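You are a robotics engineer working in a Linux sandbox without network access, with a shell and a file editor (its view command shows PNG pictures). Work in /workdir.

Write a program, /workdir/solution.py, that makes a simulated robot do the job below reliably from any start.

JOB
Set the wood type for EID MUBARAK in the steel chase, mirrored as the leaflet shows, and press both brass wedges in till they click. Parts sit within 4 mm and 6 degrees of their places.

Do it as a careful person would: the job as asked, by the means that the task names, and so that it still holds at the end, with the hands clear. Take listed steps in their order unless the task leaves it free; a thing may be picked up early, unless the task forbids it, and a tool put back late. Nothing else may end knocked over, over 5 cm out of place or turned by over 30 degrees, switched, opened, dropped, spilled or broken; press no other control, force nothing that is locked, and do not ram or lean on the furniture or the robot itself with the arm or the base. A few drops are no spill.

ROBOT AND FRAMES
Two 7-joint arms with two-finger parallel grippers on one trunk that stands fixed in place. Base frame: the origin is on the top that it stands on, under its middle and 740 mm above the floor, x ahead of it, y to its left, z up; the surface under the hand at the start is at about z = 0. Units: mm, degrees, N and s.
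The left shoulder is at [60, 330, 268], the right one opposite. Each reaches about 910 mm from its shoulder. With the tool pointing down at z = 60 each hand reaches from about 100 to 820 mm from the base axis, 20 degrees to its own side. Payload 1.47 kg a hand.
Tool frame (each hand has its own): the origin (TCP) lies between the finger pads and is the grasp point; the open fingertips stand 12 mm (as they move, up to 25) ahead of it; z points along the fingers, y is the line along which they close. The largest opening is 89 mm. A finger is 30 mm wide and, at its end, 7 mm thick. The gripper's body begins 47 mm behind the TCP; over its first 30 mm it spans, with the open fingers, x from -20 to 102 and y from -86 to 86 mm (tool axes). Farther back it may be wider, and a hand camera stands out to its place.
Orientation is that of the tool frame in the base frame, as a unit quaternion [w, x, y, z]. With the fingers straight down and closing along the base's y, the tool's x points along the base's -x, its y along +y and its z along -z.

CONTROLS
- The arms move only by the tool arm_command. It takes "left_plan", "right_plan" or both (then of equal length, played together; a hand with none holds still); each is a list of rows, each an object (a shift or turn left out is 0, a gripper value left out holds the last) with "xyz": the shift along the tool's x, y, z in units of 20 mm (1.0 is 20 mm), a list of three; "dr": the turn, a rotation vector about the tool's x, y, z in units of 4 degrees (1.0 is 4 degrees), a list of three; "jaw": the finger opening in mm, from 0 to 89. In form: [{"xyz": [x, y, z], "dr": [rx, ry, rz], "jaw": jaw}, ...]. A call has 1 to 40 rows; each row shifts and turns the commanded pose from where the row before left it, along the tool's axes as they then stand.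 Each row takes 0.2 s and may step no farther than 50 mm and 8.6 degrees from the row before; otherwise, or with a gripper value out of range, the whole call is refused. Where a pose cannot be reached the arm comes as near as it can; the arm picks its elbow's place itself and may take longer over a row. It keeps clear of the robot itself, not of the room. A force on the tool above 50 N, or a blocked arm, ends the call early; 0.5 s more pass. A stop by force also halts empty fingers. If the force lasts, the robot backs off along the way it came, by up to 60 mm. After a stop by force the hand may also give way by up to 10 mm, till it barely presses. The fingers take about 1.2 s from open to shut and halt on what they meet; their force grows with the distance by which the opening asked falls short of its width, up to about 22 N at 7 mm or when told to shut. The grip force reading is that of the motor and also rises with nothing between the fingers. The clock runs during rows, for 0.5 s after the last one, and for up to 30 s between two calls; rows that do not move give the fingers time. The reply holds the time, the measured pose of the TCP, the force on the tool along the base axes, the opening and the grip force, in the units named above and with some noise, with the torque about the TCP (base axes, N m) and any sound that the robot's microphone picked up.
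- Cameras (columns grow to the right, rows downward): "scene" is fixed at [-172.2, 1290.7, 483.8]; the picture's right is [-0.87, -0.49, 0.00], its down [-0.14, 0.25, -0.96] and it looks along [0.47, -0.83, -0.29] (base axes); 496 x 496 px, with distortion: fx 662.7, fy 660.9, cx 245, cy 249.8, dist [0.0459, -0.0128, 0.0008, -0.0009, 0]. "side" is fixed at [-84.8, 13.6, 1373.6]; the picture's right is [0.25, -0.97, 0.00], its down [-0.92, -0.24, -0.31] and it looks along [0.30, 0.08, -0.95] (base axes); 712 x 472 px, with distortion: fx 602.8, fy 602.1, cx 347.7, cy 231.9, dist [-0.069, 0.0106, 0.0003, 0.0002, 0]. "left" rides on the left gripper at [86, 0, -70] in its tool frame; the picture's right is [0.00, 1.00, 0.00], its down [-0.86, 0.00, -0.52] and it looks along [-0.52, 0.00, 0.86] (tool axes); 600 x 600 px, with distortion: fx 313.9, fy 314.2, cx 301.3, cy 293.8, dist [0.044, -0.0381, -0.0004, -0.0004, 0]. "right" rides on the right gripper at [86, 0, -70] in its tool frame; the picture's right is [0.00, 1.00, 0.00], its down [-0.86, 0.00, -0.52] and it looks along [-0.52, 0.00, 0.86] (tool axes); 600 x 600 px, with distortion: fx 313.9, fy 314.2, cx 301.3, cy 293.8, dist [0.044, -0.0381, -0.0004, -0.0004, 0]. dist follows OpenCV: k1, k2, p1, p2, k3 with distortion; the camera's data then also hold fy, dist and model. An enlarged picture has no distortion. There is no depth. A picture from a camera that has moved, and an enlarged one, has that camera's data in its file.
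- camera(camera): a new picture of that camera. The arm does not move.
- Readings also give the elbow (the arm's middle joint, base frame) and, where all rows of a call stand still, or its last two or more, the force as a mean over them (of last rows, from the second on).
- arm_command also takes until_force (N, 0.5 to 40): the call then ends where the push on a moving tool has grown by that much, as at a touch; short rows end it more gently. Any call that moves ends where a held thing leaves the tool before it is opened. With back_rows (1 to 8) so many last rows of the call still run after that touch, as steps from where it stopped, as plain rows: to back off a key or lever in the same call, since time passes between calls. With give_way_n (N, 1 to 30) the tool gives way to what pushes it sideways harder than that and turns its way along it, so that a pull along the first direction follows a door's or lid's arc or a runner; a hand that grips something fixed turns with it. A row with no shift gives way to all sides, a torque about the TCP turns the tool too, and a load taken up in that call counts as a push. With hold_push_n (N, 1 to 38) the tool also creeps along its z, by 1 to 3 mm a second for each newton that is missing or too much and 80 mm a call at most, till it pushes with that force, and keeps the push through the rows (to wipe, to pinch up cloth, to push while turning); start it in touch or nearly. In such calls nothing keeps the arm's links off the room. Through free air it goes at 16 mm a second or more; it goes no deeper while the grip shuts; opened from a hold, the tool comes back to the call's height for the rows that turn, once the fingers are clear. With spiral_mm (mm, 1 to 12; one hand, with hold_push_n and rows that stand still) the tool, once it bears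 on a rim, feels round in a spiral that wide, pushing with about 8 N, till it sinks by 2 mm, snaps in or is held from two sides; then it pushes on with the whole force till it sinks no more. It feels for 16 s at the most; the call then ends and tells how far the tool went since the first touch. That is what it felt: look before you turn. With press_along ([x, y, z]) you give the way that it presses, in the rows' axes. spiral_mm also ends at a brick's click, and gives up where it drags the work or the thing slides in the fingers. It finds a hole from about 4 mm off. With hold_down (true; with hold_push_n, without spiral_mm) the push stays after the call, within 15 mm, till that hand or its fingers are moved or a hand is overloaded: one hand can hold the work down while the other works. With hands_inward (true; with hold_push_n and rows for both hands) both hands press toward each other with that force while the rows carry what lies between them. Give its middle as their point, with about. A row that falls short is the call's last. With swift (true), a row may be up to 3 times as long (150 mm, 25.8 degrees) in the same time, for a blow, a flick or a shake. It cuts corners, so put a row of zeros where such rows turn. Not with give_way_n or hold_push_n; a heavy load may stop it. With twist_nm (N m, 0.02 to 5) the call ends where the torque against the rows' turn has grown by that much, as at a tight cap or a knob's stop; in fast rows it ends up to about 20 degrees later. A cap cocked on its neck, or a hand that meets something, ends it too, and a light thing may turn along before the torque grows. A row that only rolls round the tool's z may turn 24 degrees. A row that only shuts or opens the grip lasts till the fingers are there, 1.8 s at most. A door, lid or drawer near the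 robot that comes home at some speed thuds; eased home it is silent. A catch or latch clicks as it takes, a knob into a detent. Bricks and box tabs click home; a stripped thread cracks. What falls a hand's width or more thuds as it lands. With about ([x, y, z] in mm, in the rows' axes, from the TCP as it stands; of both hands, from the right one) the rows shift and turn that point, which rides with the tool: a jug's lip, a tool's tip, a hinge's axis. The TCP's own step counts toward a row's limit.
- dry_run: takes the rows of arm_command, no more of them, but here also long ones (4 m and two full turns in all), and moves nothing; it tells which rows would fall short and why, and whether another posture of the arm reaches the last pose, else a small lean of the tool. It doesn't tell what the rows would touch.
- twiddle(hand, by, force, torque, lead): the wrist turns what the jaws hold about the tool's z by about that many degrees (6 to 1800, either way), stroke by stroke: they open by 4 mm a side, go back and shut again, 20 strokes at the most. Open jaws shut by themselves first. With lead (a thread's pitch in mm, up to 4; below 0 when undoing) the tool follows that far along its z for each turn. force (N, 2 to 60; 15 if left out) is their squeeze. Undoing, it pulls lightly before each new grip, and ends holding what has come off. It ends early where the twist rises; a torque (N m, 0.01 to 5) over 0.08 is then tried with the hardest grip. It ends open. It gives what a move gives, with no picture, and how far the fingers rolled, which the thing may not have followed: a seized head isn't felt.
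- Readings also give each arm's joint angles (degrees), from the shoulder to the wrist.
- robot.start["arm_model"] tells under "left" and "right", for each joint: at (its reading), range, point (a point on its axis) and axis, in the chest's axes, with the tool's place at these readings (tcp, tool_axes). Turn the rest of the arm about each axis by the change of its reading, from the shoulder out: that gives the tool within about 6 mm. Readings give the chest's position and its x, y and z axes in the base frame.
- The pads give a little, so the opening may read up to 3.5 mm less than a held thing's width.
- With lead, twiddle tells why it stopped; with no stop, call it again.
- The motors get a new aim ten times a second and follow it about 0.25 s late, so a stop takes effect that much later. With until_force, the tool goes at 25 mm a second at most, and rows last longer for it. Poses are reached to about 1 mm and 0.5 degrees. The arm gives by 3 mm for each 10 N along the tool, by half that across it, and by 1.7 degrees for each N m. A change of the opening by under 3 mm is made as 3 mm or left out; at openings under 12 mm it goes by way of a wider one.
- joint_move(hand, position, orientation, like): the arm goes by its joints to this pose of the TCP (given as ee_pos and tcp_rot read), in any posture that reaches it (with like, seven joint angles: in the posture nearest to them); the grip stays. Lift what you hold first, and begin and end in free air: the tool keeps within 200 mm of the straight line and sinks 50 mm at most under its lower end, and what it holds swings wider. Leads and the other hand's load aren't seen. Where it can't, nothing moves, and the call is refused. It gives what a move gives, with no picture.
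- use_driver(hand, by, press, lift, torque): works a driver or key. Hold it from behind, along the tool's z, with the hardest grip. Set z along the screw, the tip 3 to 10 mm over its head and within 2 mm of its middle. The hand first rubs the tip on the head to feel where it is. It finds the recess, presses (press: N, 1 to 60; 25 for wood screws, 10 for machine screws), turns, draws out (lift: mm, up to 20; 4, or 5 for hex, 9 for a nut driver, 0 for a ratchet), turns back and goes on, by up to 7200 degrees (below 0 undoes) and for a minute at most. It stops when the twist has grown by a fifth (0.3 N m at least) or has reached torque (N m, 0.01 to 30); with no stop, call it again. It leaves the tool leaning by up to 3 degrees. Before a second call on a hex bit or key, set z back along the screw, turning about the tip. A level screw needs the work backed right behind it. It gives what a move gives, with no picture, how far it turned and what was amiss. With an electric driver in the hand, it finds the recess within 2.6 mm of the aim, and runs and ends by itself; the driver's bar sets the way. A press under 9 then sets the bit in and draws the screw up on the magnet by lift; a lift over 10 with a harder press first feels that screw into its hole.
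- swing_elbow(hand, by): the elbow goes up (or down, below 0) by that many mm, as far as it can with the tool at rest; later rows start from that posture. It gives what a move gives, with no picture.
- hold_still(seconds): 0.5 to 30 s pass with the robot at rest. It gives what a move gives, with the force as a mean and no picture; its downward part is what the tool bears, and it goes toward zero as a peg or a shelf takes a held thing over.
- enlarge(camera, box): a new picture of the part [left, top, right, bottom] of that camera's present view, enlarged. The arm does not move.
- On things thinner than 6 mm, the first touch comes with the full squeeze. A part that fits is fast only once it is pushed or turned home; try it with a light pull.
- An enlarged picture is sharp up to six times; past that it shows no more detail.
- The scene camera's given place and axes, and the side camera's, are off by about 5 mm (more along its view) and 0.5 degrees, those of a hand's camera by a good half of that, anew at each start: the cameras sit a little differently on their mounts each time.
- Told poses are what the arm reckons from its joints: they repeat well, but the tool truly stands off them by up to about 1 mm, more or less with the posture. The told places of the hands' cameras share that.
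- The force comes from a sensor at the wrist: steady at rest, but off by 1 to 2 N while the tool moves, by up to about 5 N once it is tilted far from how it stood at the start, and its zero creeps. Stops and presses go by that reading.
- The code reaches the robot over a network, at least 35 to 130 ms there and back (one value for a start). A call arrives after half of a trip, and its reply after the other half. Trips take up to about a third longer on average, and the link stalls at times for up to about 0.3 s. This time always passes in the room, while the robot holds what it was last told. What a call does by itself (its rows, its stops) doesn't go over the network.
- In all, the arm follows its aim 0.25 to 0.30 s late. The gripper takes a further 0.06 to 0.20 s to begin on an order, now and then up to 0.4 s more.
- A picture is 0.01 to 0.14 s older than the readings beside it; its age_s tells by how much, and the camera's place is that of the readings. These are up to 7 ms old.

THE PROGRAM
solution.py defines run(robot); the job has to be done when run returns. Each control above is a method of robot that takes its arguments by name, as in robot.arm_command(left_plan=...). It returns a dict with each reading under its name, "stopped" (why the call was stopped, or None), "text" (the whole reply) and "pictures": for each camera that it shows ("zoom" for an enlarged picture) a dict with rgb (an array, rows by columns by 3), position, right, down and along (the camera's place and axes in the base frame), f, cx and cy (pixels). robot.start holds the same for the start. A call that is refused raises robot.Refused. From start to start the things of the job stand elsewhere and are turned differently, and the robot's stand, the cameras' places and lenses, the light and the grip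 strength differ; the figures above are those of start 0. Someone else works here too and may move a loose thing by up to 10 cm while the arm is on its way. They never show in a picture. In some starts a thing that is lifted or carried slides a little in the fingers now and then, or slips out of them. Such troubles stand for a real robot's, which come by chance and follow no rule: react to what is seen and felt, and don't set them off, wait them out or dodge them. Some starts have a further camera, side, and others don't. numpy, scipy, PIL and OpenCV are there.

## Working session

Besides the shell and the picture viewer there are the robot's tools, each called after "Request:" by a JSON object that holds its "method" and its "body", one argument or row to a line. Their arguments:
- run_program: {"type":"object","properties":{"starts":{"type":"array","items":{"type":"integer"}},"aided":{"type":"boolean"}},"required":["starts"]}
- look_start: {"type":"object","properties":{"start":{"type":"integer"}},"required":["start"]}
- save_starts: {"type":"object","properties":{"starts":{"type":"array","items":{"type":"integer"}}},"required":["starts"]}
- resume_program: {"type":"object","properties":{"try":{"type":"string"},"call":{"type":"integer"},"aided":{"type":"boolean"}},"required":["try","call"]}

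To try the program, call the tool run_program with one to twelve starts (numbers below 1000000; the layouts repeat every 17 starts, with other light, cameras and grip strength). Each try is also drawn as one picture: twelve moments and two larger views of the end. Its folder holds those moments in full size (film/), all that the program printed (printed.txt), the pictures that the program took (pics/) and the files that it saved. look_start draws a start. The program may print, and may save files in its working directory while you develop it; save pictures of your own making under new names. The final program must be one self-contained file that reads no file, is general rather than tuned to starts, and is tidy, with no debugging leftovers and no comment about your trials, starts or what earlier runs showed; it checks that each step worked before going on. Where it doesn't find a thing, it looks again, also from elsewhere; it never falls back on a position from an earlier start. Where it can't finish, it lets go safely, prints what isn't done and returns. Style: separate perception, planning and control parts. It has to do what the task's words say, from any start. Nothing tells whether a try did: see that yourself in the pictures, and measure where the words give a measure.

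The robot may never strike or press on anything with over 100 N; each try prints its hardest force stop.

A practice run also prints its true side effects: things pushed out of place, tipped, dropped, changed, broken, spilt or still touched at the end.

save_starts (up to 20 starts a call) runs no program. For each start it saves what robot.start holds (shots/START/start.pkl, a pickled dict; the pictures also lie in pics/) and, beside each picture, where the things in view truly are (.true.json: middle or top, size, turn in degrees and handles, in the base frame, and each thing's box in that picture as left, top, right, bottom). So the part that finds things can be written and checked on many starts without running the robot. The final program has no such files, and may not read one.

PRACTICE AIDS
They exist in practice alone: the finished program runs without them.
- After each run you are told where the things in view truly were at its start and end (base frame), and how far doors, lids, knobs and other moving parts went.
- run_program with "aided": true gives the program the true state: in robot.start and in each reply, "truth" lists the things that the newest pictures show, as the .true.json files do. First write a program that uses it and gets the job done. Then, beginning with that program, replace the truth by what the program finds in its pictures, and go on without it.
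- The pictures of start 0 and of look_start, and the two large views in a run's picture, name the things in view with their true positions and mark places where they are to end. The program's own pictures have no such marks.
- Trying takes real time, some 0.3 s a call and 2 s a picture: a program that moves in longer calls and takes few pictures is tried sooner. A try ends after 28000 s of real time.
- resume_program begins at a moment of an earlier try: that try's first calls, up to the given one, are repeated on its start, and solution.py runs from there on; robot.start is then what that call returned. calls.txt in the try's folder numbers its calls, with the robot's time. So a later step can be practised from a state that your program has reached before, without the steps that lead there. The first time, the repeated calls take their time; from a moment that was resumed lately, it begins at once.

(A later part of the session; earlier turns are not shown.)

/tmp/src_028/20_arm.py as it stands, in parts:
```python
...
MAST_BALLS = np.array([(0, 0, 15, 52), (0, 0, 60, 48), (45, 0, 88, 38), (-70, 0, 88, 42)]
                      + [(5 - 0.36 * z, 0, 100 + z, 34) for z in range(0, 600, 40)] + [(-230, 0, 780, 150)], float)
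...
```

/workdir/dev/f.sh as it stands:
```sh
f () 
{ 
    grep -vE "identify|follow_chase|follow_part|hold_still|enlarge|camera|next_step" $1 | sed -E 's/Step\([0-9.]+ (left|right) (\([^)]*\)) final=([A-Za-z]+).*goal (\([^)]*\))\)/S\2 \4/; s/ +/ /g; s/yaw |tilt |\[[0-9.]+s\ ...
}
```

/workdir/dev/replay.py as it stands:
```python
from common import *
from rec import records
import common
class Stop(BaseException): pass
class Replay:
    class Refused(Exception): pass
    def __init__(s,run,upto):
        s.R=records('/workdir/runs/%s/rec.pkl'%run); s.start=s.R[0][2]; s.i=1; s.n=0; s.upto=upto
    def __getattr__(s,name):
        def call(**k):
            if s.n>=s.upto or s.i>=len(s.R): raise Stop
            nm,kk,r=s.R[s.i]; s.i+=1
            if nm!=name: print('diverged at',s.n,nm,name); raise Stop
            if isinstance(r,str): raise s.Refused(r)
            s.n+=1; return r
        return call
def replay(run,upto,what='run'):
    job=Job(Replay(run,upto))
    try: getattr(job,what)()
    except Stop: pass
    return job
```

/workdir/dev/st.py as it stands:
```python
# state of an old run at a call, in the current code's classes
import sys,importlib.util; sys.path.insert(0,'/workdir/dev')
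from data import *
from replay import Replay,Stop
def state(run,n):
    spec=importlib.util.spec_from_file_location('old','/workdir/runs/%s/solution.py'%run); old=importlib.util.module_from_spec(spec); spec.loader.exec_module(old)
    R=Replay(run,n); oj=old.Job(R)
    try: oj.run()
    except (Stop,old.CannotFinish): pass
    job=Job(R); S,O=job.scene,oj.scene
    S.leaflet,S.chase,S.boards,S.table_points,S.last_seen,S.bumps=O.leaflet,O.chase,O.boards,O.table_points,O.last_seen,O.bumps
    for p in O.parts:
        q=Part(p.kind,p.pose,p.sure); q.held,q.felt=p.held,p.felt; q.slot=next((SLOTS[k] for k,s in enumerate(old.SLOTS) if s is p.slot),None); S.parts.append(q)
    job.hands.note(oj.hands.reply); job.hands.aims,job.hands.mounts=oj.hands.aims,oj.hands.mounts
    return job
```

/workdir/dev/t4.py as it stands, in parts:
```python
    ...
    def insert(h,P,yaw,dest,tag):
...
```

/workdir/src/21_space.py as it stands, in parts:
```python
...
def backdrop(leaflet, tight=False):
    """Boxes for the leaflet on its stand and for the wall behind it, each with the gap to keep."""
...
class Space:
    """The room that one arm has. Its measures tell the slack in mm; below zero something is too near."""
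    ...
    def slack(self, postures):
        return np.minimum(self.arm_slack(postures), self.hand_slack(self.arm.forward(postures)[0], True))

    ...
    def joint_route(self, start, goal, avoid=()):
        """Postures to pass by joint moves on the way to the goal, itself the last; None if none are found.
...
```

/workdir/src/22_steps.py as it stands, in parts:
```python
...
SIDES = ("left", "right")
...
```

```bash
cd /workdir && cat src/20_arm.py src/21_space.py
```

```text
# ======================================================================================
# Planning
# ======================================================================================

# ---- The arms ----

FULL_OPENING = 88.8
FINGER_HALF_WIDTH = 15.0
# Balls (x, y, z, radius) round a gripper's body and camera in its tool frame, and round the mast.
BODY_BALLS = np.array([(0, -32, -66, 24), (0, 0, -66, 24), (0, 32, -66, 24), (0, -22, -100, 34), (0, 22, -100, 34),
                       (0, 0, -140, 44), (0, 0, -190, 44), (88, 0, -74, 20), (56, 0, -100, 14),
                       (-48, 0, -112, 22), (-48, 0, -135, 22)], float)
MAST_BALLS = np.array([(0, 0, 15, 52), (0, 0, 60, 48), (45, 0, 88, 38), (-70, 0, 88, 42)]
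                      + [(5 - 0.36 * z, 0, 100 + z, 34) for z in range(0, 600, 40)] + [(-230, 0, 780, 150)], float)


def tip_reach(opening):
    """How far the fingertips stand ahead of the TCP."""
    return np.sqrt(55 ** 2 - ((opening - 18) / 2) ** 2) - 29.5


def finger_balls(opening):
    """Balls round the two fingers and their links; the tips are drawn by points."""
    face, tip, edge = opening / 2, tip_reach(opening), FINGER_HALF_WIDTH
    one = [(x, face + y, tip, 0) for x in np.linspace(-edge, edge, 9) for y in (0, 7)]
    one += [(x, face + y, tip - z, 0) for x in (-edge, edge) for y in (0, 7) for z in (5, 10, 16, 24)]
    one += [(x, face + 10, tip - z, 4) for x in (-4, 4) for z in (12, 20, 28)]
    one += [(0, face + 10, tip - 42, 15), (0, face + 20, tip - 58, 14), (0, 56 + face / 3, -52, 16)]
    return np.vstack([one, np.array(one) * (1, -1, 1, 1)])


def hand_boxes(tool, opening):
    """Boxes round what of a hand hides things from its camera."""
    face, tip = opening / 2, tip_reach(opening)
    boxes = [Box(shift(0, 0, -100), np.array([23, 58, 54]))]
    for side in (-1, 1):
        link = shift(0, side * (face + 7), tip - 44) @ turn(X, side * 25) @ shift(z=-28)
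        boxes += [Box(shift(0, side * (face + 3.6), tip - 22), np.array([16, 4.1, 21])),
                  Box(shift(0, side * (face + 8), tip - 32), np.array([10, 5, 19])),
                  Box(link, np.array([15, 10, 32]))]
    return [Box(tool @ box.pose, box.half) for box in boxes]


def placed_balls(poses, balls):
    """The balls as they stand at each of the poses."""
    centres = balls[:, :3] @ poses[..., :3, :3].swapaxes(-1, -2) + poses[..., None, :3, 3]
    return np.concatenate([centres, np.broadcast_to(balls[:, 3:], centres.shape[:-1] + (1,))], -1)


def spin(axes, angles):
    return Rotation.from_rotvec(axes * np.asarray(angles)[..., None], degrees=True).as_matrix()


def turned(rotations, vectors):
    return (rotations @ vectors[..., None])[..., 0]


def swings_for(axis, a, b, product):
    """The two angles about an axis that give a this dot product with b; NaN where there are none."""
    fixed = dot(a, axis) * dot(b, axis)
    cosine = (product - fixed) / np.maximum(np.hypot(dot(a, b) - fixed, dot(axis, np.cross(a, b))), 1e-9)
    apart = np.degrees(np.arccos(np.where(np.abs(cosine) <= 1, cosine, np.nan)))
    return swing(axis, a, b) + np.stack([-apart, apart])


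class Arm:
    """Kinematics of an arm whose first three axes meet at the shoulder, the fifth and sixth at the wrist.
    Postures are rows of seven joint angles."""

    def __init__(self, start, side):
        model = start["arm_model"][side]
        chest = pose_of(start["chest position"], np.transpose(start["chest axes"]))
        self.rest, self.limits = np.array(model["at"]), np.array(model["range"]).T
        self.points, self.axes = apply(chest, model["point"]), unit(model["axis"] @ chest[:3, :3].T)
        self.tool = chest @ pose_of(model["tcp"], Rotation.from_matrix(np.transpose(model["tool_axes"])).as_matrix())
        self.shoulder, self.wrist = self.points[1], self.points[4]
        self.column = np.array([(*self.shoulder[:2], z, 50) for z in np.arange(30, self.shoulder[2], 30)]
                               + [(*self.shoulder[:2], -10, 68)])
        cross = np.cross(np.eye(3), self.axes[:, None])
        self.generators = np.zeros((7, 4, 4))
        self.generators[:, :3, :3], self.generators[:, :3, 3] = cross, -turned(cross, self.points)

    def joint_motions(self, changes):
        angles = np.radians(changes)[..., None, None]
        return np.eye(4) + np.sin(angles) * self.generators + (1 - np.cos(angles)) * (self.generators @ self.generators)

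    def forward(self, postures):
        """The tool's pose, and a point on each joint's axis with that axis."""
        links = self.joint_motions(postures - self.rest)
        for k in range(1, 7):
            links[..., k, :, :] = links[..., k - 1, :, :] @ links[..., k, :, :]
        return (links[..., 6, :, :] @ self.tool, turned(links[..., :3, :3], self.points) + links[..., :3, 3],
                turned(links[..., :3, :3], self.axes))

    def balls(self, postures):
        """Balls round the links from the shoulder to the wrist."""
        tool, points, axes = self.forward(postures)
        _, shoulder, upper, elbow, wrist, _, _ = np.moveaxis(points, -2, 0)
        _, lift, _, bend, roll, nod, _ = np.moveaxis(axes, -2, 0) * np.sign(self.axes[0, 2])
        forearm = wrist + roll * dot(elbow - wrist, roll)[..., None]
        chain = [(shoulder, 58), (shoulder + 75 * lift, 62), (0.6 * shoulder + 0.4 * upper + 50 * lift, 68),
                 (0.35 * shoulder + 0.65 * upper, 55), (upper - 40 * bend, 62), (elbow, 58), (elbow - 80 * bend, 60),
                 (0.85 * forearm + 0.15 * wrist - 35 * bend, 65), (0.55 * forearm + 0.45 * wrist, 50),
                 (0.28 * forearm + 0.72 * wrist - 55 * nod, 48), (wrist - 50 * nod, 50), (wrist + 5 * nod, 50),
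                 (tool[..., :3, 3] - 255 * tool[..., :3, 2], 52)]
        return np.stack([np.concatenate([c, np.full(c.shape[:-1] + (1,), r)], -1) for c, r in chain], -2)

    def postures(self, pose, spare=8.0):
        """Postures all over the range that put the tool at the pose."""
        a, rest = self.axes, self.rest
        last = np.arange(-172.0, 173.0, 4.0) - rest[6]
        rigid = pose @ inverse(self.tool) @ self.joint_motions(np.outer(-last, np.eye(7)[6]))[:, 6]
        reach = turned(rigid[:, :3, :3], self.wrist) + rigid[:, :3, 3] - self.shoulder
        lower, upper = self.wrist - self.points[3], self.points[3] - self.shoulder
        bend = swings_for(a[3], lower, upper, (dot(reach, reach) - lower @ lower - upper @ upper) / 2)[1]
        last, rigid, reach, bend = (v[np.isfinite(bend)] for v in (last, rigid[:, :3, :3], reach, bend))
        if not len(bend):
            return np.zeros((0, 7))
        elbow, way = spin(a[3], bend), unit(reach)
        folded = unit(turned(elbow, lower) + upper)
        aimed = spin(unit(folded + way), np.full(len(way), 180.0))
        swivels = swings_for(way, turned(aimed @ elbow, a[4]), turned(rigid, a[5]), a[4] @ a[5])
        which = np.nonzero(np.isfinite(swivels))[1]
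        if not len(which):
            return np.zeros((0, 7))
        upper_arm = spin(way[which], swivels[np.isfinite(swivels)]) @ aimed[which]
        second = swings_for(a[1], a[2], a[0], turned(upper_arm, a[2]) @ a[0]).ravel()
        solved = np.isfinite(second)
        which, upper_arm, second = np.tile(which, 2)[solved], np.vstack([upper_arm] * 2)[solved], second[solved]
        first = swing(a[0], turned(spin(a[1], second), a[2]), turned(upper_arm, a[2]))
        third = swing(a[2], a[1], turned((spin(a[0], first) @ spin(a[1], second)).swapaxes(1, 2) @ upper_arm, a[1]))
        hand = (upper_arm @ elbow[which]).swapaxes(1, 2) @ rigid[which]
        fifth = swing(a[4], a[5], turned(hand, a[5]))
        sixth = -swing(a[5], a[4], turned(hand.swapaxes(1, 2), a[4]))
        found = np.column_stack([first, second, third, bend[which], fifth, sixth, last[which]]) + rest
        middle = self.limits.mean(0)
        found = (found - middle + 180) % 360 - 180 + middle
        return found[self.spare(found) > spare]

    def spare(self, postures):
        """The angle that is left to the nearest joint limit."""
        return np.minimum(postures - self.limits[0], self.limits[1] - postures).min(-1)

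    def discomfort(self, postures):
        """A cost, counted in seconds, for postures that are near a limit, stretched, folded, twisted or low."""
        near_limit = np.maximum(32 - np.minimum(postures - self.limits[0], self.limits[1] - postures), 0) / 12
        elbow_height = self.forward(postures)[1][..., 3, 2]
        return (np.sum(near_limit ** 2, -1) + (np.maximum(60 - postures[..., 3], 0) / 12) ** 2
                + (np.maximum(postures[..., 3] - 146, 0) / 9) ** 2 + (np.maximum(-postures[..., 5], 0) / 30) ** 2
                + (postures[..., 2] / 70) ** 2 + (postures[..., 4] / 90) ** 2
                + (np.maximum(380 - elbow_height, 0) / 90) ** 2)

    def follow(self, postures, poses):
        """Takes each posture through the tool poses by the least joint motion.
        Gives the postures on the way, and for each whether it got through."""
        way, through = [], np.ones(len(postures), bool)
        for pose in poses:
            before = postures
            for _ in range(3):
                tool, points, axes = self.forward(postures)
                error = np.hstack([(pose[:3, 3] - tool[:, :3, 3]) / 300,
                                   np.radians(turn_vector(pose[:3, :3] @ tool[:, :3, :3].swapaxes(1, 2)))])
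                effect = np.concatenate([np.cross(axes, tool[:, None, :3, 3] - points) / 300, axes], -1)
                damped = effect.swapaxes(1, 2) @ effect + 1e-4 * np.eye(6)
                postures = postures + np.degrees(effect @ np.linalg.solve(damped, error[..., None]))[..., 0]
            through &= ((np.abs(error).max(1) < 0.002) & (self.spare(postures) > 4)
                        & (np.abs(postures - before).max(1) < 22))
            way.append(postures)
        return np.stack(way, 1), through


# ---- Free space, and ways through it ----

JOINT_SPEED, TRAVEL_HEIGHT = 46.0, 90.0
WALL_BEHIND_LEAFLET = 190.0


def between(start, end, step=25.0, long_way=False):
    """Poses from the start (left out) to the end, on a straight line."""
    twist = turn_vector(end @ inverse(start))
    half = np.radians(np.linalg.norm(twist)) / 2
    yaw = 2 * np.degrees(np.arctan2(np.sin(half) * unit(twist)[2], np.cos(half)))
    lean = turn_vector(turn(Z, -yaw) @ end @ inverse(start))
    yaw -= 360 * np.sign(yaw) * long_way
    count = int(np.ceil(max(distance(start, end) / step, np.hypot(yaw, np.linalg.norm(lean)) / 8, 1e-3)))
    parts = np.arange(1, count + 1) / count
    poses = np.repeat(start[None], count, 0)
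    poses[:, :3, :3] = spin(Z, parts * yaw) @ spin(lean, parts) @ start[:3, :3]
    poses[:, :3, 3] += np.outer(parts, end[:3, 3] - start[:3, 3])
    return poses


def ball_gaps(balls, others):
    apart = np.sqrt(np.maximum(np.sum(balls[..., :, None, :3] ** 2, -1) + np.sum(others[..., None, :, :3] ** 2, -1)
                               - 2 * balls[..., :3] @ others[..., :3].swapaxes(-1, -2), 0))
    return (apart - balls[..., :, None, 3] - others[..., None, :, 3]).min((-1, -2))


def backdrop(leaflet, tight=False):
    """Boxes for the leaflet on its stand and for the wall behind it, each with the gap to keep."""
    sheet_gap, wall_gap = (5.0, 0.0) if tight else (9.0, 25.0)
    width, height = LEAFLET_SIZE
    sheet = leaflet @ turn(X, -LEAFLET_LEAN) @ shift(0, 60, height / 2)
    wall = leaflet @ shift(0, WALL_BEHIND_LEAFLET + 1000, 0)
    return [(Box(sheet, np.array([width / 2, 60, height / 2])), sheet_gap),
            (Box(wall, np.array([4000, 1000, 4000])), wall_gap)]


class Space:
    """The room that one arm has. Its measures tell the slack in mm; below zero something is too near."""

    def __init__(self, arm, tall, low, balls, opening=FULL_OPENING, load=None):
        self.arm, self.tall, self.low, self.balls = arm, tall, low, balls
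        self.hand = np.vstack([BODY_BALLS, finger_balls(opening)])
        self.load = None if load is None else np.pad(corners(load), ((0, 0), (0, 1)))

    def hand_slack(self, poses, loaded=False):
        hand = np.vstack([self.hand, self.load]) if loaded and self.load is not None else self.hand
        balls = placed_balls(poses, hand)
        centres, radii = balls[..., :3], balls[..., 3]
        bulky = np.minimum(radii, 4)
        slack = centres[..., 2] - radii - bulky - 2
        for box, gap in self.tall:
            slack = np.minimum(slack, box_distance(box, centres) - radii - gap)
        near = centres[..., 2] - radii < 60
        if near.any():
            points, margins, least = centres[near], radii[near] + bulky[near] + 1, slack[near]
            around = Box(shift(*(points.max(0) + points.min(0)) / 2), np.ptp(points, axis=0) / 2 + 60)
            for box in self.low:
                if box_distance(around, box.pose[:3, 3]) < np.linalg.norm(box.half):
                    least = np.minimum(least, box_distance(box, points) - margins)
            slack[near] = least
        return np.minimum(slack.min(-1), ball_gaps(balls, np.vstack([self.balls, self.arm.column])) - 6)

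    def arm_slack(self, postures):
        balls = self.arm.balls(postures)
        centres, radii = balls[..., :3], balls[..., 3]
        slack = centres[..., 2] - radii - 45
        for box, gap in self.tall:
            slack = np.minimum(slack, box_distance(box, centres) - radii - gap - 12)
        outer = np.concatenate([placed_balls(self.arm.forward(postures)[0], BODY_BALLS), balls[..., -4:, :]], -2)
        return np.min([slack.min(-1), ball_gaps(balls, self.balls) - 10, ball_gaps(outer, balls[..., :4, :]) + 5,
                       ball_gaps(balls[..., -6:, :], self.arm.column)], 0)

    def slack(self, postures):
        return np.minimum(self.arm_slack(postures), self.hand_slack(self.arm.forward(postures)[0], True))

    def stances(self, pose, onward=(), most=14):
        """Postures at a pose from which the arm can also go on through the onward poses, with those that
        it ends in and the costs."""
        postures = self.arm.postures(pose)
        costs = self.arm.discomfort(postures) if len(postures) else np.zeros(0)
        if len(postures):
            costs[self.arm_slack(postures) < 0] = np.inf
        chosen = []
        while len(chosen) < most and costs.min(initial=np.inf) < 25:
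            chosen.append(postures[costs.argmin()])
            costs[np.abs(postures - chosen[-1]).max(1) < 18] = np.inf
        if not chosen:
            return np.zeros((0, 7)), np.zeros((0, 7)), np.zeros(0)
        way, through = self.arm.follow(np.array(chosen), [pose, *onward])
        through &= self.arm_slack(way).min(1) > 0
        first, last = way[through, 0], way[through, -1]
        return first, last, (self.arm.discomfort(way[:, 0]) + self.arm.discomfort(way[:, -1]))[through] / 2

    def can_follow(self, posture, poses):
        way, through = self.arm.follow(posture[None], poses)
        return through[0] and self.arm_slack(way).min() > min(-5, self.arm_slack(posture) - 5)

    def level_route(self, posture, start, goal, onward):
        """Tool poses that lead to the goal without a change of posture, and leave the arm able to go on."""
        least = min(4, self.hand_slack(np.array([start, goal]), True).min() - 1)
        outward = unit(((start + goal)[:3, 3] / 2 - self.arm.shoulder) * (1, 1, 0))
        routes = []
        for long_way in (False, True)[:1 + (angle_between(start, goal) > 70)]:
            for bulge in (0 * Z, 30 * Z, 60 * X, 70 * outward, -60 * X + 30 * Z, 130 * X, 150 * outward, 110 * Z):
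                poses = between(start, goal, 34, long_way)
                poses[:, :3, 3] += np.outer(np.sin(np.pi * np.arange(1, len(poses) + 1) / len(poses)), bulge)
                if len(poses) * 14 < np.linalg.norm(bulge) or self.hand_slack(poses, True).min() < least:
                    continue
                way, through = self.arm.follow(posture[None], [*poses, *onward])
                if through[0] and self.arm_slack(way).min() > min(0, self.arm_slack(posture) - 2):
                    routes.append((0.2 * len(poses) + self.arm.discomfort(way[0, -1]), poses))
                    break
        return min(routes, key=lambda route: route[0], default=(np.inf, None))

    def tool_way(self, start, end):
        """Tool poses that take the arm from one posture to about another as a joint move would, or None."""
        parts = np.linspace(0, 1, int(np.abs(end - start).max() / 5) + 2)[1:]
        poses = self.arm.forward(start + np.outer(parts, end - start))[0]
        way, through = self.arm.follow(start[None], poses)
        is_like = through[0] and np.abs(way[0, -1] - end).max() < 35
        return poses if is_like and self.can_follow(start, poses) else None

    def joint_way_is_free(self, start, end, least):
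        parts = np.linspace(0, 1, int(np.abs(end - start).max() / 4) + 3)
        postures = start + np.outer(parts, end - start)
        places = self.arm.forward(postures)[0][:, :3, 3]
        gone = places - places[0]
        way = unit(gone[-1])
        astray = gone - np.outer(np.clip(gone @ way, 0, gone[-1] @ way), way)
        if np.linalg.norm(astray, axis=1).max() > 170 or places[:, 2].min() < min(places[[0, -1], 2]) - 35:
            return False
        from_ends = np.minimum(parts, 1 - parts) * np.abs(end - start).max()
        return bool(np.all(self.slack(postures) > least + np.minimum(0.5 * from_ends, 14)))

    def waypoints(self, start, goal, count, seed):
        """Postures that may lie on a way between two: above the ends, tucked in, and so many by chance."""
        nodes = []
        for posture in (start, goal):
            pose = self.arm.forward(posture)[0]
            outward = unit((pose[:3, 3] - self.arm.shoulder) * (1, 1, 0))
            for offset in (90 * Z, 180 * Z, 120 * Z + 80 * X, 120 * Z - 80 * X, 60 * Z + 110 * outward):
                way, through = self.arm.follow(posture[None], between(pose, shift(*offset) @ pose, 40))
                nodes += list(way[through, -1])
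        for part in (0, 0.25, 0.5, 0.75, 1):
            middle = start + part * (goal - start)
            tucked = np.array([middle[0], -25, 0, 120, 0, 85, middle[6]])
            nodes += [middle + share * (tucked - middle) for share in (0, 0.35, 1) if share or 0 < part < 1]
        chance = np.random.default_rng(seed)
        scattered = start + chance.uniform(0, 1, (count, 1)) * (goal - start) + chance.normal(0, 25, (count, 7))
        return np.vstack([nodes, scattered])

    def shortest_route(self, nodes, least, avoid):
        """The postures to pass from the first node to the second, itself the last; None if there is no way."""
        times = np.abs(nodes[:, None] - nodes).max(-1) / JOINT_SPEED + 1
        queue, reached = [(0.0, 0.0, [0])], set()
        while queue:
            _, spent, route = heapq.heappop(queue)
            last, ends = route[-1], nodes[route[-2:]]
            if last in reached or any(np.abs(ends - refused).max() < 8 for refused in avoid):
                continue
            if len(route) > 1 and not self.joint_way_is_free(*ends, least):
                continue
            if last == 1:
                return nodes[route[1:]]
            reached.add(last)
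            for k in set(range(len(nodes))) - reached:
                so_far = spent + times[last, k]
                heapq.heappush(queue, (so_far + times[k, 1] * (k != 1), so_far, route + [k]))
        return None

    def joint_route(self, start, goal, avoid=()):
        """Postures to pass by joint moves on the way to the goal, itself the last; None if none are found.
        The pairs of postures to avoid are moves that the robot has refused. Cramped postures are passed
        only where there is no other way, since the robot may choose others for them."""
        ends = np.array([start, goal])
        slack = self.slack(ends)
        if slack[1] < -8:
            return None
        least, at_ease = min(slack.min() - 1, 0), max(self.arm.discomfort(ends).max() + 1, 4)
        for count, worst in ((24, at_ease), (200, at_ease), (200, np.inf)):
            nodes = self.waypoints(start, goal, count, len(avoid))
            is_high = self.arm.forward(nodes)[0][:, 2, 3] > TRAVEL_HEIGHT
            nodes = nodes[is_high & (self.arm.spare(nodes) > 8) & (self.arm.discomfort(nodes) < worst)]
            route = self.shortest_route(np.vstack([ends, nodes[self.slack(nodes) > least + 8]]), least, avoid)
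            if route is not None:
                return route
        return None
```

```bash
cd /workdir && cat src/22_steps.py; source dev/f.sh; f runs/031_start80/log.txt 0 21 200
```

```text
# ---- Grasps, and the steps that bring a part to its place ----

SIDES = ("left", "right")
DOWNWARD = np.diag([-1.0, 1.0, -1.0, 1.0])
HOVER, LIFT, CLEAR_HEIGHT, SIDE_GAP = 72.0, 44.0, 64.0, 3.5
Grasp = namedtuple("Grasp", "pose width opening")
Step = namedtuple("Step", "cost side grasp goal final posture key")


def lean_of(poses):
    return np.degrees(np.arccos(np.clip(-poses[..., 2, 2], -1, 1)))


def grasps_across(kind, axis, heading, flip):
    """Tool poses in a part's frame that close across one of its axes and come from one heading round that
    axis, with their costs. They differ in how deep and how far aside they hold it."""
    half = HALF[kind]
    closing, above = np.eye(3)[axis], np.eye(3)[1 if axis == 2 else 2]
    ahead = -apply(turn(closing, heading), above)
    across = closing * (-1 if flip else 1)
    axes = np.column_stack([np.cross(across, ahead), across, ahead])
    usual = 13 - half[2]
    depth, aside = grid(usual + np.array([0, 2, 4.5, 7]), np.arange(-12, 12.1, 1.0)).reshape(-1, 2).T
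    tips = np.outer(aside, axes[:, 0]) - np.outer(depth, ahead)
    face = grid(*[np.arange(0.75 - h, h, 1.5) if k != axis else [0] for k, h in enumerate(half)]).reshape(-1, 3)
    face = face[face[:, 2] < half[2] - RELIEF * (kind != "wedge")]
    on_pad = (face - tips[:, None]) @ axes
    area = np.sum((np.abs(on_pad[..., 0]) < FINGER_HALF_WIDTH) & (on_pad[..., 2] < 0), 1) * 1.5 ** 2
    poses = np.repeat(pose_of(axes=axes)[None], len(tips), 0)
    poses[:, :3, 3] = tips - tip_reach(2 * half[axis]) * ahead
    costs = 0.1 * np.abs(aside) + 0.4 * (depth - usual) + 100 / np.maximum(area, 1)
    return poses[area > 55], costs[area > 55]


def approach_of(tool):
    """The poses from the grasp back to where the hand hovers and looks."""
    return between(tool, tool @ shift(z=-HOVER))


def lift_of(tool, height=LIFT):
    return between(tool, shift(z=height) @ tool)


def entry_of(kind, goal):
    """Where a part goes down into its slot, before it is slid home."""
    return goal @ shift(x=0.4 if kind == "wedge" else -SIDE_GAP)


class Planner:
    """Chooses what the arms do, from what the scene holds and where the arms are.
    While it plans tightly, a hand may come nearer to the leaflet and the wall."""

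    def __init__(self, start, scene, postures):
        self.arms = {side: Arm(start, side) for side in SIDES}
        self.scene, self.postures = scene, postures
        self.rests, self.tight = {}, False

    def robot_balls(self, side, posture):
        arm = self.arms[side]
        hand = np.vstack([BODY_BALLS, [(0, y, z, 32) for y in (-50, 0, 50) for z in (-5, -45)]])
        return np.vstack([arm.column, arm.balls(posture), placed_balls(arm.forward(posture)[0], hand)])

    def space(self, side, opening=FULL_OPENING, without=None, load=None, beside_parked=False):
        other = SIDES[1 - SIDES.index(side)]
        posture = self.parking(other) if beside_parked else self.postures[other]
        return Space(self.arms[side], backdrop(self.scene.leaflet, self.tight), self.scene.boxes(without),
                     np.vstack([MAST_BALLS, self.robot_balls(other, posture)]), opening, load)

    def parking(self, side):
        """A folded posture that faces away from the work as far as the wall allows."""
        now = self.postures[side]
        if side not in self.rests:
            space = Space(self.arms[side], backdrop(self.scene.leaflet), [], MAST_BALLS)
            postures = np.array([(-heading, -25, 0, 125, 0, 80, 0) for heading in (80, 60, 100, 120)]
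                                + [(-heading, -60, 0, 125, 0, 105, 0) for heading in (40, 20, 0, -20)], float)
            postures[:, 6] = np.clip(now[6], -140, 140)
            self.rests[side] = next((posture for posture in postures[space.slack(postures) > 25]
                                     if space.joint_route(now, posture) is not None), now)
        return np.r_[self.rests[side][:6], np.clip(now[6], -140, 140)]

    def is_parked(self, side):
        return np.abs(self.postures[side] - self.parking(side))[:6].max() < 15

    def effort(self, side, postures):
        """About how long it takes until this arm is in each of the postures."""
        other = SIDES[1 - SIDES.index(side)]
        return np.abs(postures - self.postures[side]).max(-1) / JOINT_SPEED + 4 * (not self.is_parked(other))

    def look(self, poses, costs):
        """The ways to take a hand to one of the poses, the best first: side, posture and the pose's index."""
        options = []
        for side in SIDES:
            space = self.space(side, beside_parked=True)
            for k in np.flatnonzero(space.hand_slack(np.array(poses)) > 12):
                postures, _, discomfort = space.stances(poses[k], most=6)
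                totals = discomfort + self.effort(side, postures) + costs[k]
                options += [(total, side, posture, k) for total, posture in zip(totals, postures)]
        return [option[1:] for option in sorted(options, key=lambda option: option[0])]

    def holds(self, part, axes, rest):
        """The ways to hold a part that suit both how it lies and how it is to rest, the cheapest first."""
        found = []
        for axis, heading in itertools.product(axes, range(0, 360, 15)):
            ahead = -apply(turn(np.eye(3)[axis], heading), np.eye(3)[1 if axis == 2 else 2])
            leans = [np.degrees(np.arccos(np.clip(-pose[2, :3] @ ahead, -1, 1))) for pose in (part.pose, rest)]
            if max(leans) < 62 and min(leans) < 47:
                found += [((leans[0] / 22) ** 2 + (leans[1] / 22) ** 2, (axis, heading, flip)) for flip in (0, 1)]
        return sorted(found)

    def steps(self, part, goals, final, axes, refused):
        """Steps that take a part to one of the goals in one go. The goals share their way up."""
        found = []
        for lean_cost, hold in self.holds(part, axes, goals[0]):
            if lean_cost > min((step.cost for step in found), default=np.inf) - 4:
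                break
            poses, costs = grasps_across(part.kind, *hold)
            width = 2 * HALF[part.kind][hold[0]]
            for side in SIDES:
                if len(poses) and (side, hold, final) not in refused:
                    found += self.steps_with(side, part, poses, costs + lean_cost, width, goals, final, hold)
        return sorted(found, key=lambda step: step.cost)

    def steps_with(self, side, part, poses, costs, width, goals, final, hold):
        if distance(part.pose, shift(*self.arms[side].shoulder)) > 900:
            return []
        wide, narrow, shut = (self.space(side, width + room, part, beside_parked=True) for room in (13, 7, 0))
        slacks = [space.hand_slack(part.pose @ poses) for space in (wide, narrow)]
        roomy = slacks[0] > np.minimum(slacks[1] - 1, 2)
        slack = np.minimum(np.where(roomy, *slacks), shut.hand_slack(part.pose @ poses) + 1)
        costs = np.where(slack > 0, costs + 0.4 * np.maximum(3 - slack, 0) + 1.0 * ~roomy, np.inf)
        steps, picks = [], {}
        for rank, goal in enumerate(goals):
            if len(steps) >= 3 or not np.isfinite(costs.min()):
                break
            slack = np.minimum(shut.hand_slack(goal @ poses), narrow.hand_slack(goal @ poses))
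            totals = np.where(slack > (0 if final else 1), costs + 0.8 * np.maximum(0.8 - slack, 0), np.inf)
            k = totals.argmin()
            if not np.isfinite(totals[k]):
                continue
            pick, put = part.pose @ poses[k], goal @ poses[k]
            if k not in picks:
                free = narrow.hand_slack(np.vstack([approach_of(pick), lift_of(pick)])).min() > 0
                picks[k] = narrow.stances(pick, approach_of(pick)) if free else ([], [], [])
            low, high, pick_costs = picks[k]
            if not len(low):
                break
            there, _, put_costs = narrow.stances(put, lift_of(put, LIFT + 20))
            if len(there) and narrow.hand_slack(lift_of(put)).min() > 0:
                onward = (np.abs(low[:, None] - there).max(-1) / 30 + put_costs).min(1)
                total = totals[k] + pick_costs + self.effort(side, high) + onward + 0.05 * rank
                grasp = Grasp(poses[k], width, width + (13 if roomy[k] else 7))
                steps.append(Step(total.min(), side, grasp, goal, final, high[total.argmin()], (side, hold, final)))
        return steps

    def spots(self, part):
        """Free places on the table between the things, the handiest first."""
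        places = TABLE[::2, ::2].reshape(-1, 3)
        places = places[self.scene.is_on_table(places)]
        boxes = self.scene.boxes(part) + [backdrop(self.scene.leaflet)[0][0]]
        room = np.min([box_distance(box, places) for box in boxes] + [np.linalg.norm(places, axis=1) - 110]
                      + [np.linalg.norm((places - bump)[:, :2], axis=1) - 50 for bump in self.scene.bumps], 0)
        chase = self.scene.chase[:3, 3]
        awkward = [np.abs(np.linalg.norm((p - arm.shoulder)[..., :2], axis=-1) - 400).clip(100) / 100
                   for p in (places, chase) for arm in self.arms.values()]
        cornered = np.maximum(apply(inverse(self.scene.leaflet), places)[:, 1] + 40, 0)
        costs = (np.minimum(awkward[0] + awkward[2], awkward[1] + awkward[3]) * 2 - np.minimum(room, 80) / 20
                 + cornered / 25 + np.linalg.norm(places - chase, axis=1) / 250
                 + np.linalg.norm(places - part.pose[:3, 3], axis=1) / 400)
        costs[room < np.linalg.norm(HALF[part.kind][:2]) + 10] = np.inf
        chosen = []
        while len(chosen) < 8 and costs.min(initial=np.inf) < np.inf:
            chosen.append(places[costs.argmin()])
            costs[np.linalg.norm(places - chosen[-1], axis=1) < 60] = np.inf
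        return chosen

    def put_downs(self, part, up, spot, yaws, refused):
        """Steps that put a part down on a spot with one of its axes upward."""
        rest = level(part.pose, up)
        axes = [k for k in (1, 0, 2) if not up[k] and abs(part.pose[2, k]) < 0.6]
        goals = [shift(*spot[:2], np.abs(up) @ HALF[part.kind]) @ turn(Z, yaw) @ rest for yaw in yaws]
        return self.steps(part, goals, False, axes, refused)

    def choices(self, part, goal, refused, spots, may_move):
        """Steps toward a goal: the last one, then such that turn the part the right way up, then such
        that only move it. Each comes with the cost of the whole way."""
        for step in self.steps(part, [goal], True, [1], refused)[:1]:
            yield step.cost, step
        ups = [] if part.pose[2, 2] > 0.7 else [Z] if part.pose[2, 2] > -0.5 else [X, -X, Y, -Y]
        for spot, up in itertools.product(spots, ups):
            for step in self.put_downs(part, up, spot, (0, 40, -40, 80, -80, 120, -120, 160, -160), refused)[:2]:
                yield step.cost + self.onward_cost(part, step.goal, goal), step
        for spot, yaw in itertools.product(spots[:4] if may_move else [], range(0, 360, 45)):
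            if yaw or np.linalg.norm((spot - part.pose[:3, 3])[:2]) > 30:
                for step in self.put_downs(part, upper_axis(part.pose), spot, [yaw], refused)[:1]:
                    yield step.cost + self.onward_cost(part, step.goal, goal) + 6, step

    def onward_cost(self, part, pose, goal):
        real, part.pose = part.pose, pose
        costs = (cost for cost, _ in self.choices(part, goal, (), [pose[:3, 3]], False))
        cost = next((cost for cost in costs if cost < np.inf), np.inf if pose[2, 2] > -0.5 else 200)
        part.pose = real
        return cost

    def next_step(self, part, goal, refused=()):
        """The first step of a good way that brings a part to its goal, or None."""
        best, good_enough = (np.inf, None), np.interp(part.pose[2, 2], (-1, 0, 1), (62, 34, 24))
        for cost, step in self.choices(part, goal, refused, self.spots(part), True):
            best = min(best, (cost, step), key=lambda choice: choice[0])
            good_enough += 1
            if best[0] < good_enough:
                break
        return best[1]

    def clearing(self, part, refused):
        """A step that puts a part on a free spot, or None."""
        steps = (step for spot, yaw in itertools.product(self.spots(part), (0, 45, -45, 90, -90))
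                 for step in self.put_downs(part, upper_axis(part.pose), spot, [yaw], refused))
        return next(steps, None)

    def next_move(self, part, goal, refused):
        """The part to move next, which may be one in the way, and its step or None."""
        scene = self.scene
        overlap = 2.8 if part.kind == "wedge" else 1.2
        other = scene.in_the_way(part, entry_of(part.kind, goal), -overlap, scene.parts)
        if other is None:
            step = self.next_step(part, goal, refused)
            other = scene.in_the_way(part, part.pose, 25, [loose for loose in scene.parts if loose.slot is None])
            if step is not None or other is None:
                return part, step
        return other, self.clearing(other, refused)

    def pressing(self, wedge):
        """Ways to touch a wedge's top with an edge of the shut fingertips, the best first.
        Each is a side, the posture above the wedge and the pose at the touch."""
        top, along = apply(wedge.pose, HALF["wedge"] * Z), turn(Z, yaw_of(self.scene.chase))
        options = []
        for side, flip, lean in itertools.product(SIDES, (0, 180), (0, 10, -10, 19, -19, 28, -28)):
            edge = FINGER_HALF_WIDTH * (1 if lean >= 0 else -1) * (-1 if flip else 1)
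            aside = apply(along, X * (0 if lean else HALF["wedge"][0] - 2.5))
            touch = shift(*top + aside) @ along @ turn(Y, lean) @ turn(Z, flip) @ DOWNWARD
            touch = touch @ shift(edge, 0, -tip_reach(0))
            space = self.space(side, 0, wedge, beside_parked=True)
            slack = space.hand_slack(np.array([touch, *lift_of(touch, CLEAR_HEIGHT)]))
            if slack[0] > -0.5 and slack.min() > -7.5:
                _, postures, costs = space.stances(touch, lift_of(touch, CLEAR_HEIGHT))
                costs = costs + self.effort(side, postures) + (lean / 5) ** 2 - 2 * min(slack.min(), 0)
                options += [(costs[k], side, postures[k], touch) for k in np.argsort(costs)[:2]]
        return [option[1:] for option in sorted(options, key=lambda option: option[0])]


def looking(eye, heading, slant, mount):
    """The tool pose that puts a hand's camera at the eye, looking down with a slant toward a heading."""
    axes = turn(Z, heading) @ DOWNWARD @ turn(Y, np.degrees(np.arctan2(-mount[0, 2], mount[2, 2])) - slant)
    return shift(*eye) @ axes @ shift(*-mount[:3, 3])


def survey_poses(unseen, height, mount, tried):
    """Tool poses from which a hand's camera sees much that is unseen, and costs for seeing less."""
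    offsets = grid(*[np.arange(-50, 51) * TABLE_STEP] * 2, [0])[:, :, 0]
    places, least, options = TABLE[::11, ::11].reshape(-1, 3), 0.01 * unseen.sum() + 1, []
    for heading in range(0, 360, 45):
        ahead, aside, _ = np.moveaxis(apply(turn(Z, -heading), offsets), -1, 0) / (height - 20)
        view = (ahead > -0.38) & (ahead < 0.55) & (np.abs(aside) < 0.72 + 0.25 * ahead)
        gains = cv2.filter2D(unseen.astype(np.float32), -1, view.astype(np.float32), borderType=cv2.BORDER_CONSTANT)
        options += [(gain, place, heading) for gain, place in zip(gains[::11, ::11].ravel(), places) if gain > least]
    options.sort(key=lambda option: -option[0])
    poses = [(looking(place + height * Z, heading, 17, mount), 16 * (1 - gain / options[0][0]))
             for gain, place, heading in options[:30] + options[30:300:9]]
    poses = [(pose, cost) for pose, cost in poses
             if all(distance(pose, old) > 100 or angle_between(pose, old) > 60 for old in tried)]
    return [pose for pose, _ in poses], [cost for _, cost in poses]


def slanted_views(place, headings, slants, mount, tried, apart):
    """Tool poses from which a hand's camera looks at a place, apart from those tried, and their costs.
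    The headings and slants of its line of sight come with costs of their own."""
    views = []
    for (heading, askew), (slant, cost), roll in itertools.product(headings, slants, (0, 90, -90)):
        eye = place + 215 * apply(turn(Z, heading) @ turn(Y, -slant), Z)
        tool = looking(eye, heading + roll, 20 if roll else slant + 6, mount)
        if all(np.linalg.norm(eye - old) > apart for old in tried):
            views.append((tool, askew + cost + abs(roll) / 45))
    return [tool for tool, _ in views], [cost for _, cost in views]
 0 0.0 > survey
 0 0.0 < calibrate left [{'position': array([350. , 488.8, 404.3]), 'right': array([6.e-04, 1.e+00, 1.e-04]), 'down] => True  
 0 0.0 < calibrate right [{'position': array([374.3, 46.5, 315.3]), 'right': array([1.2e-03, 1.0e+00, 5.0e-04]), 'd] => True  
 0 0.0 < find_leaflet => [pic pic]  
 14 0.0 > search arr(160, 230) fn 370 [pic pic]
 15 18.6 . joi left n=0 [120.4, 675.0, 325.2] o=88.8 F [-0.1, 0.0, -0.3] q [-79, -25, -1, 125, 0, 80, 140] 
 15 18.6 < travel left [-80.0, -25.0, 0.0, 125.0, 0.0, 80.0, 140.0] => True  
 16 21.2 . arm right n=10 [254.2, 174.7, 276.6] o=88.8 F [0.2, 0.1, 0.2] q [50, 18, 17, 86, 8, 82, -115] 
 20 22.4 < travel right [-120.0, -25.0, 0.0, 125.0, 0.0, 80.0, -115.3] => False  
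 21 28.4 . joi left n=0 [729.9, 528.5, 276.6] o=88.8 F [-0.2, 0.2, -0.2] q [-31, 38, 22, 61, -10, 69, -12] 
 21 28.4 < travel left [-31.3, 38.4, 22.7, 61.4, -11.1, 68.8, -12.0] (729.7 529.2 276.7 -0.0 165.9) => True  
```

```bash
cd /workdir && cat > /tmp/t1.py <<'E'
import sys,time; sys.path.insert(0,'/workdir/dev')
from st import *
job=state('031_start80',20)
P=job.planner; print(job.hands.postures, job.scene.leaflet.round(2))
for side in SIDES:
    space = Space(P.arms[side], backdrop(job.scene.leaflet), [], MAST_BALLS)
    now=job.hands.postures[side]
    postures = np.array([(-heading, -25, 0, 125, 0, 80, 0) for heading in (80, 60, 100, 120)]+ [(-heading, -60, 0, 125, 0, 105, 0) for heading in (40, 20, 0, -20)], float)
    postures[:, 6] = np.clip(now[6], -140, 140)
    print(side, space.slack(postures).round(0))
    for p in postures:
        t=time.time(); r=space.joint_route(now,p); r2=P.space(side).joint_route(now,p); print(p, None if r is None else r.round(0).tolist(), None if r2 is None else len(r2), round(time.time()-t,1))
print(job.start['right_joint angles'])
E
python3 /tmp/t1.py; for r in runs/0{24,27,29,30}_start{12,29,46,63}; do [ -d $r ] && echo $r $(grep -m1 "travel right \[-\?[0-9.]*, -[26][05].0, 0.0, 125" $r/log.txt | cut -c1-120); done
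```

```text
{'left': array([-78.9, -25.2,  -0.9, 125.2,  -0.3,  79.9, 140.3]), 'right': array([  49.4,   18.4,   17.1,   86. ,    7.7,   82.4, -115.3])} [[ -0.71   0.71   0.   649.06]
 [ -0.71  -0.71   0.   193.06]
 [  0.     0.     1.     0.  ]
 [  0.     0.     0.     1.  ]]
left [152. 159. 161. 161.  82. 142. 161. 161.]
[-80. -25.   0. 125.   0.  80. 140.] [[-80.0, -25.0, 0.0, 125.0, 0.0, 80.0, 140.0]] 1 0.0
[-60. -25.   0. 125.   0.  80. 140.] [[-60.0, -25.0, 0.0, 125.0, 0.0, 80.0, 140.0]] 1 0.0
[-100.  -25.    0.  125.    0.   80.  140.] [[-100.0, -25.0, 0.0, 125.0, 0.0, 80.0, 140.0]] 1 0.0
[-120.  -25.    0.  125.    0.   80.  140.] [[-120.0, -25.0, 0.0, 125.0, 0.0, 80.0, 140.0]] 1 0.0
[-40. -60.   0. 125.   0. 105. 140.] [[-40.0, -60.0, 0.0, 125.0, 0.0, 105.0, 140.0]] 1 0.0
[-20. -60.   0. 125.   0. 105. 140.] [[-20.0, -60.0, 0.0, 125.0, 0.0, 105.0, 140.0]] 1 0.0
[  0. -60.   0. 125.   0. 105. 140.] [[0.0, -60.0, 0.0, 125.0, 0.0, 105.0, 140.0]] 1 0.0
[ 20. -60.   0. 125.   0. 105. 140.] [[20.0, -60.0, 0.0, 125.0, 0.0, 105.0, 140.0]] 1 0.0
right [-161. -213.  -67.   34.  -23.    7.   40.   79.]
[ -80.   -25.     0.   125.     0.    80.  -115.3] None None 0.0
[ -60.   -25.     0.   125.     0.    80.  -115.3] None None 0.0
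[-100.   -25.     0.   125.     0.    80.  -115.3] None None 0.0
[-120.   -25.     0.   125.     0.    80.  -115.3] None None 0.9
[ -40.   -60.     0.   125.     0.   105.  -115.3] None None 0.0
[ -20.   -60.     0.   125.     0.   105.  -115.3] [[11.0, -21.0, 21.0, 102.0, 39.0, 86.0, -89.0], [-20.0, -60.0, 0.0, 125.0, 0.0, 105.0, -115.0]] 2 0.1
[   0.   -60.     0.   125.     0.   105.  -115.3] [[0.0, -60.0, 0.0, 125.0, 0.0, 105.0, -115.0]] 1 0.0
[  20.   -60.     0.   125.     0.   105.  -115.3] [[20.0, -60.0, 0.0, 125.0, 0.0, 105.0, -115.0]] 1 0.0
[38.2, 14.8, 5.7, 95.4, -1.6, 69.8, -135.7]
runs/027_start46 19 25.4 < travel right [-120.0, -25.0, 0.0, 125.0, 0.0, 80.0, -127.9] => True [0.3s]
runs/029_start63 18 23.7 < travel right [-120.0, -25.0, 0.0, 125.0, 0.0, 80.0, -131.3] => True [0.3s]
```

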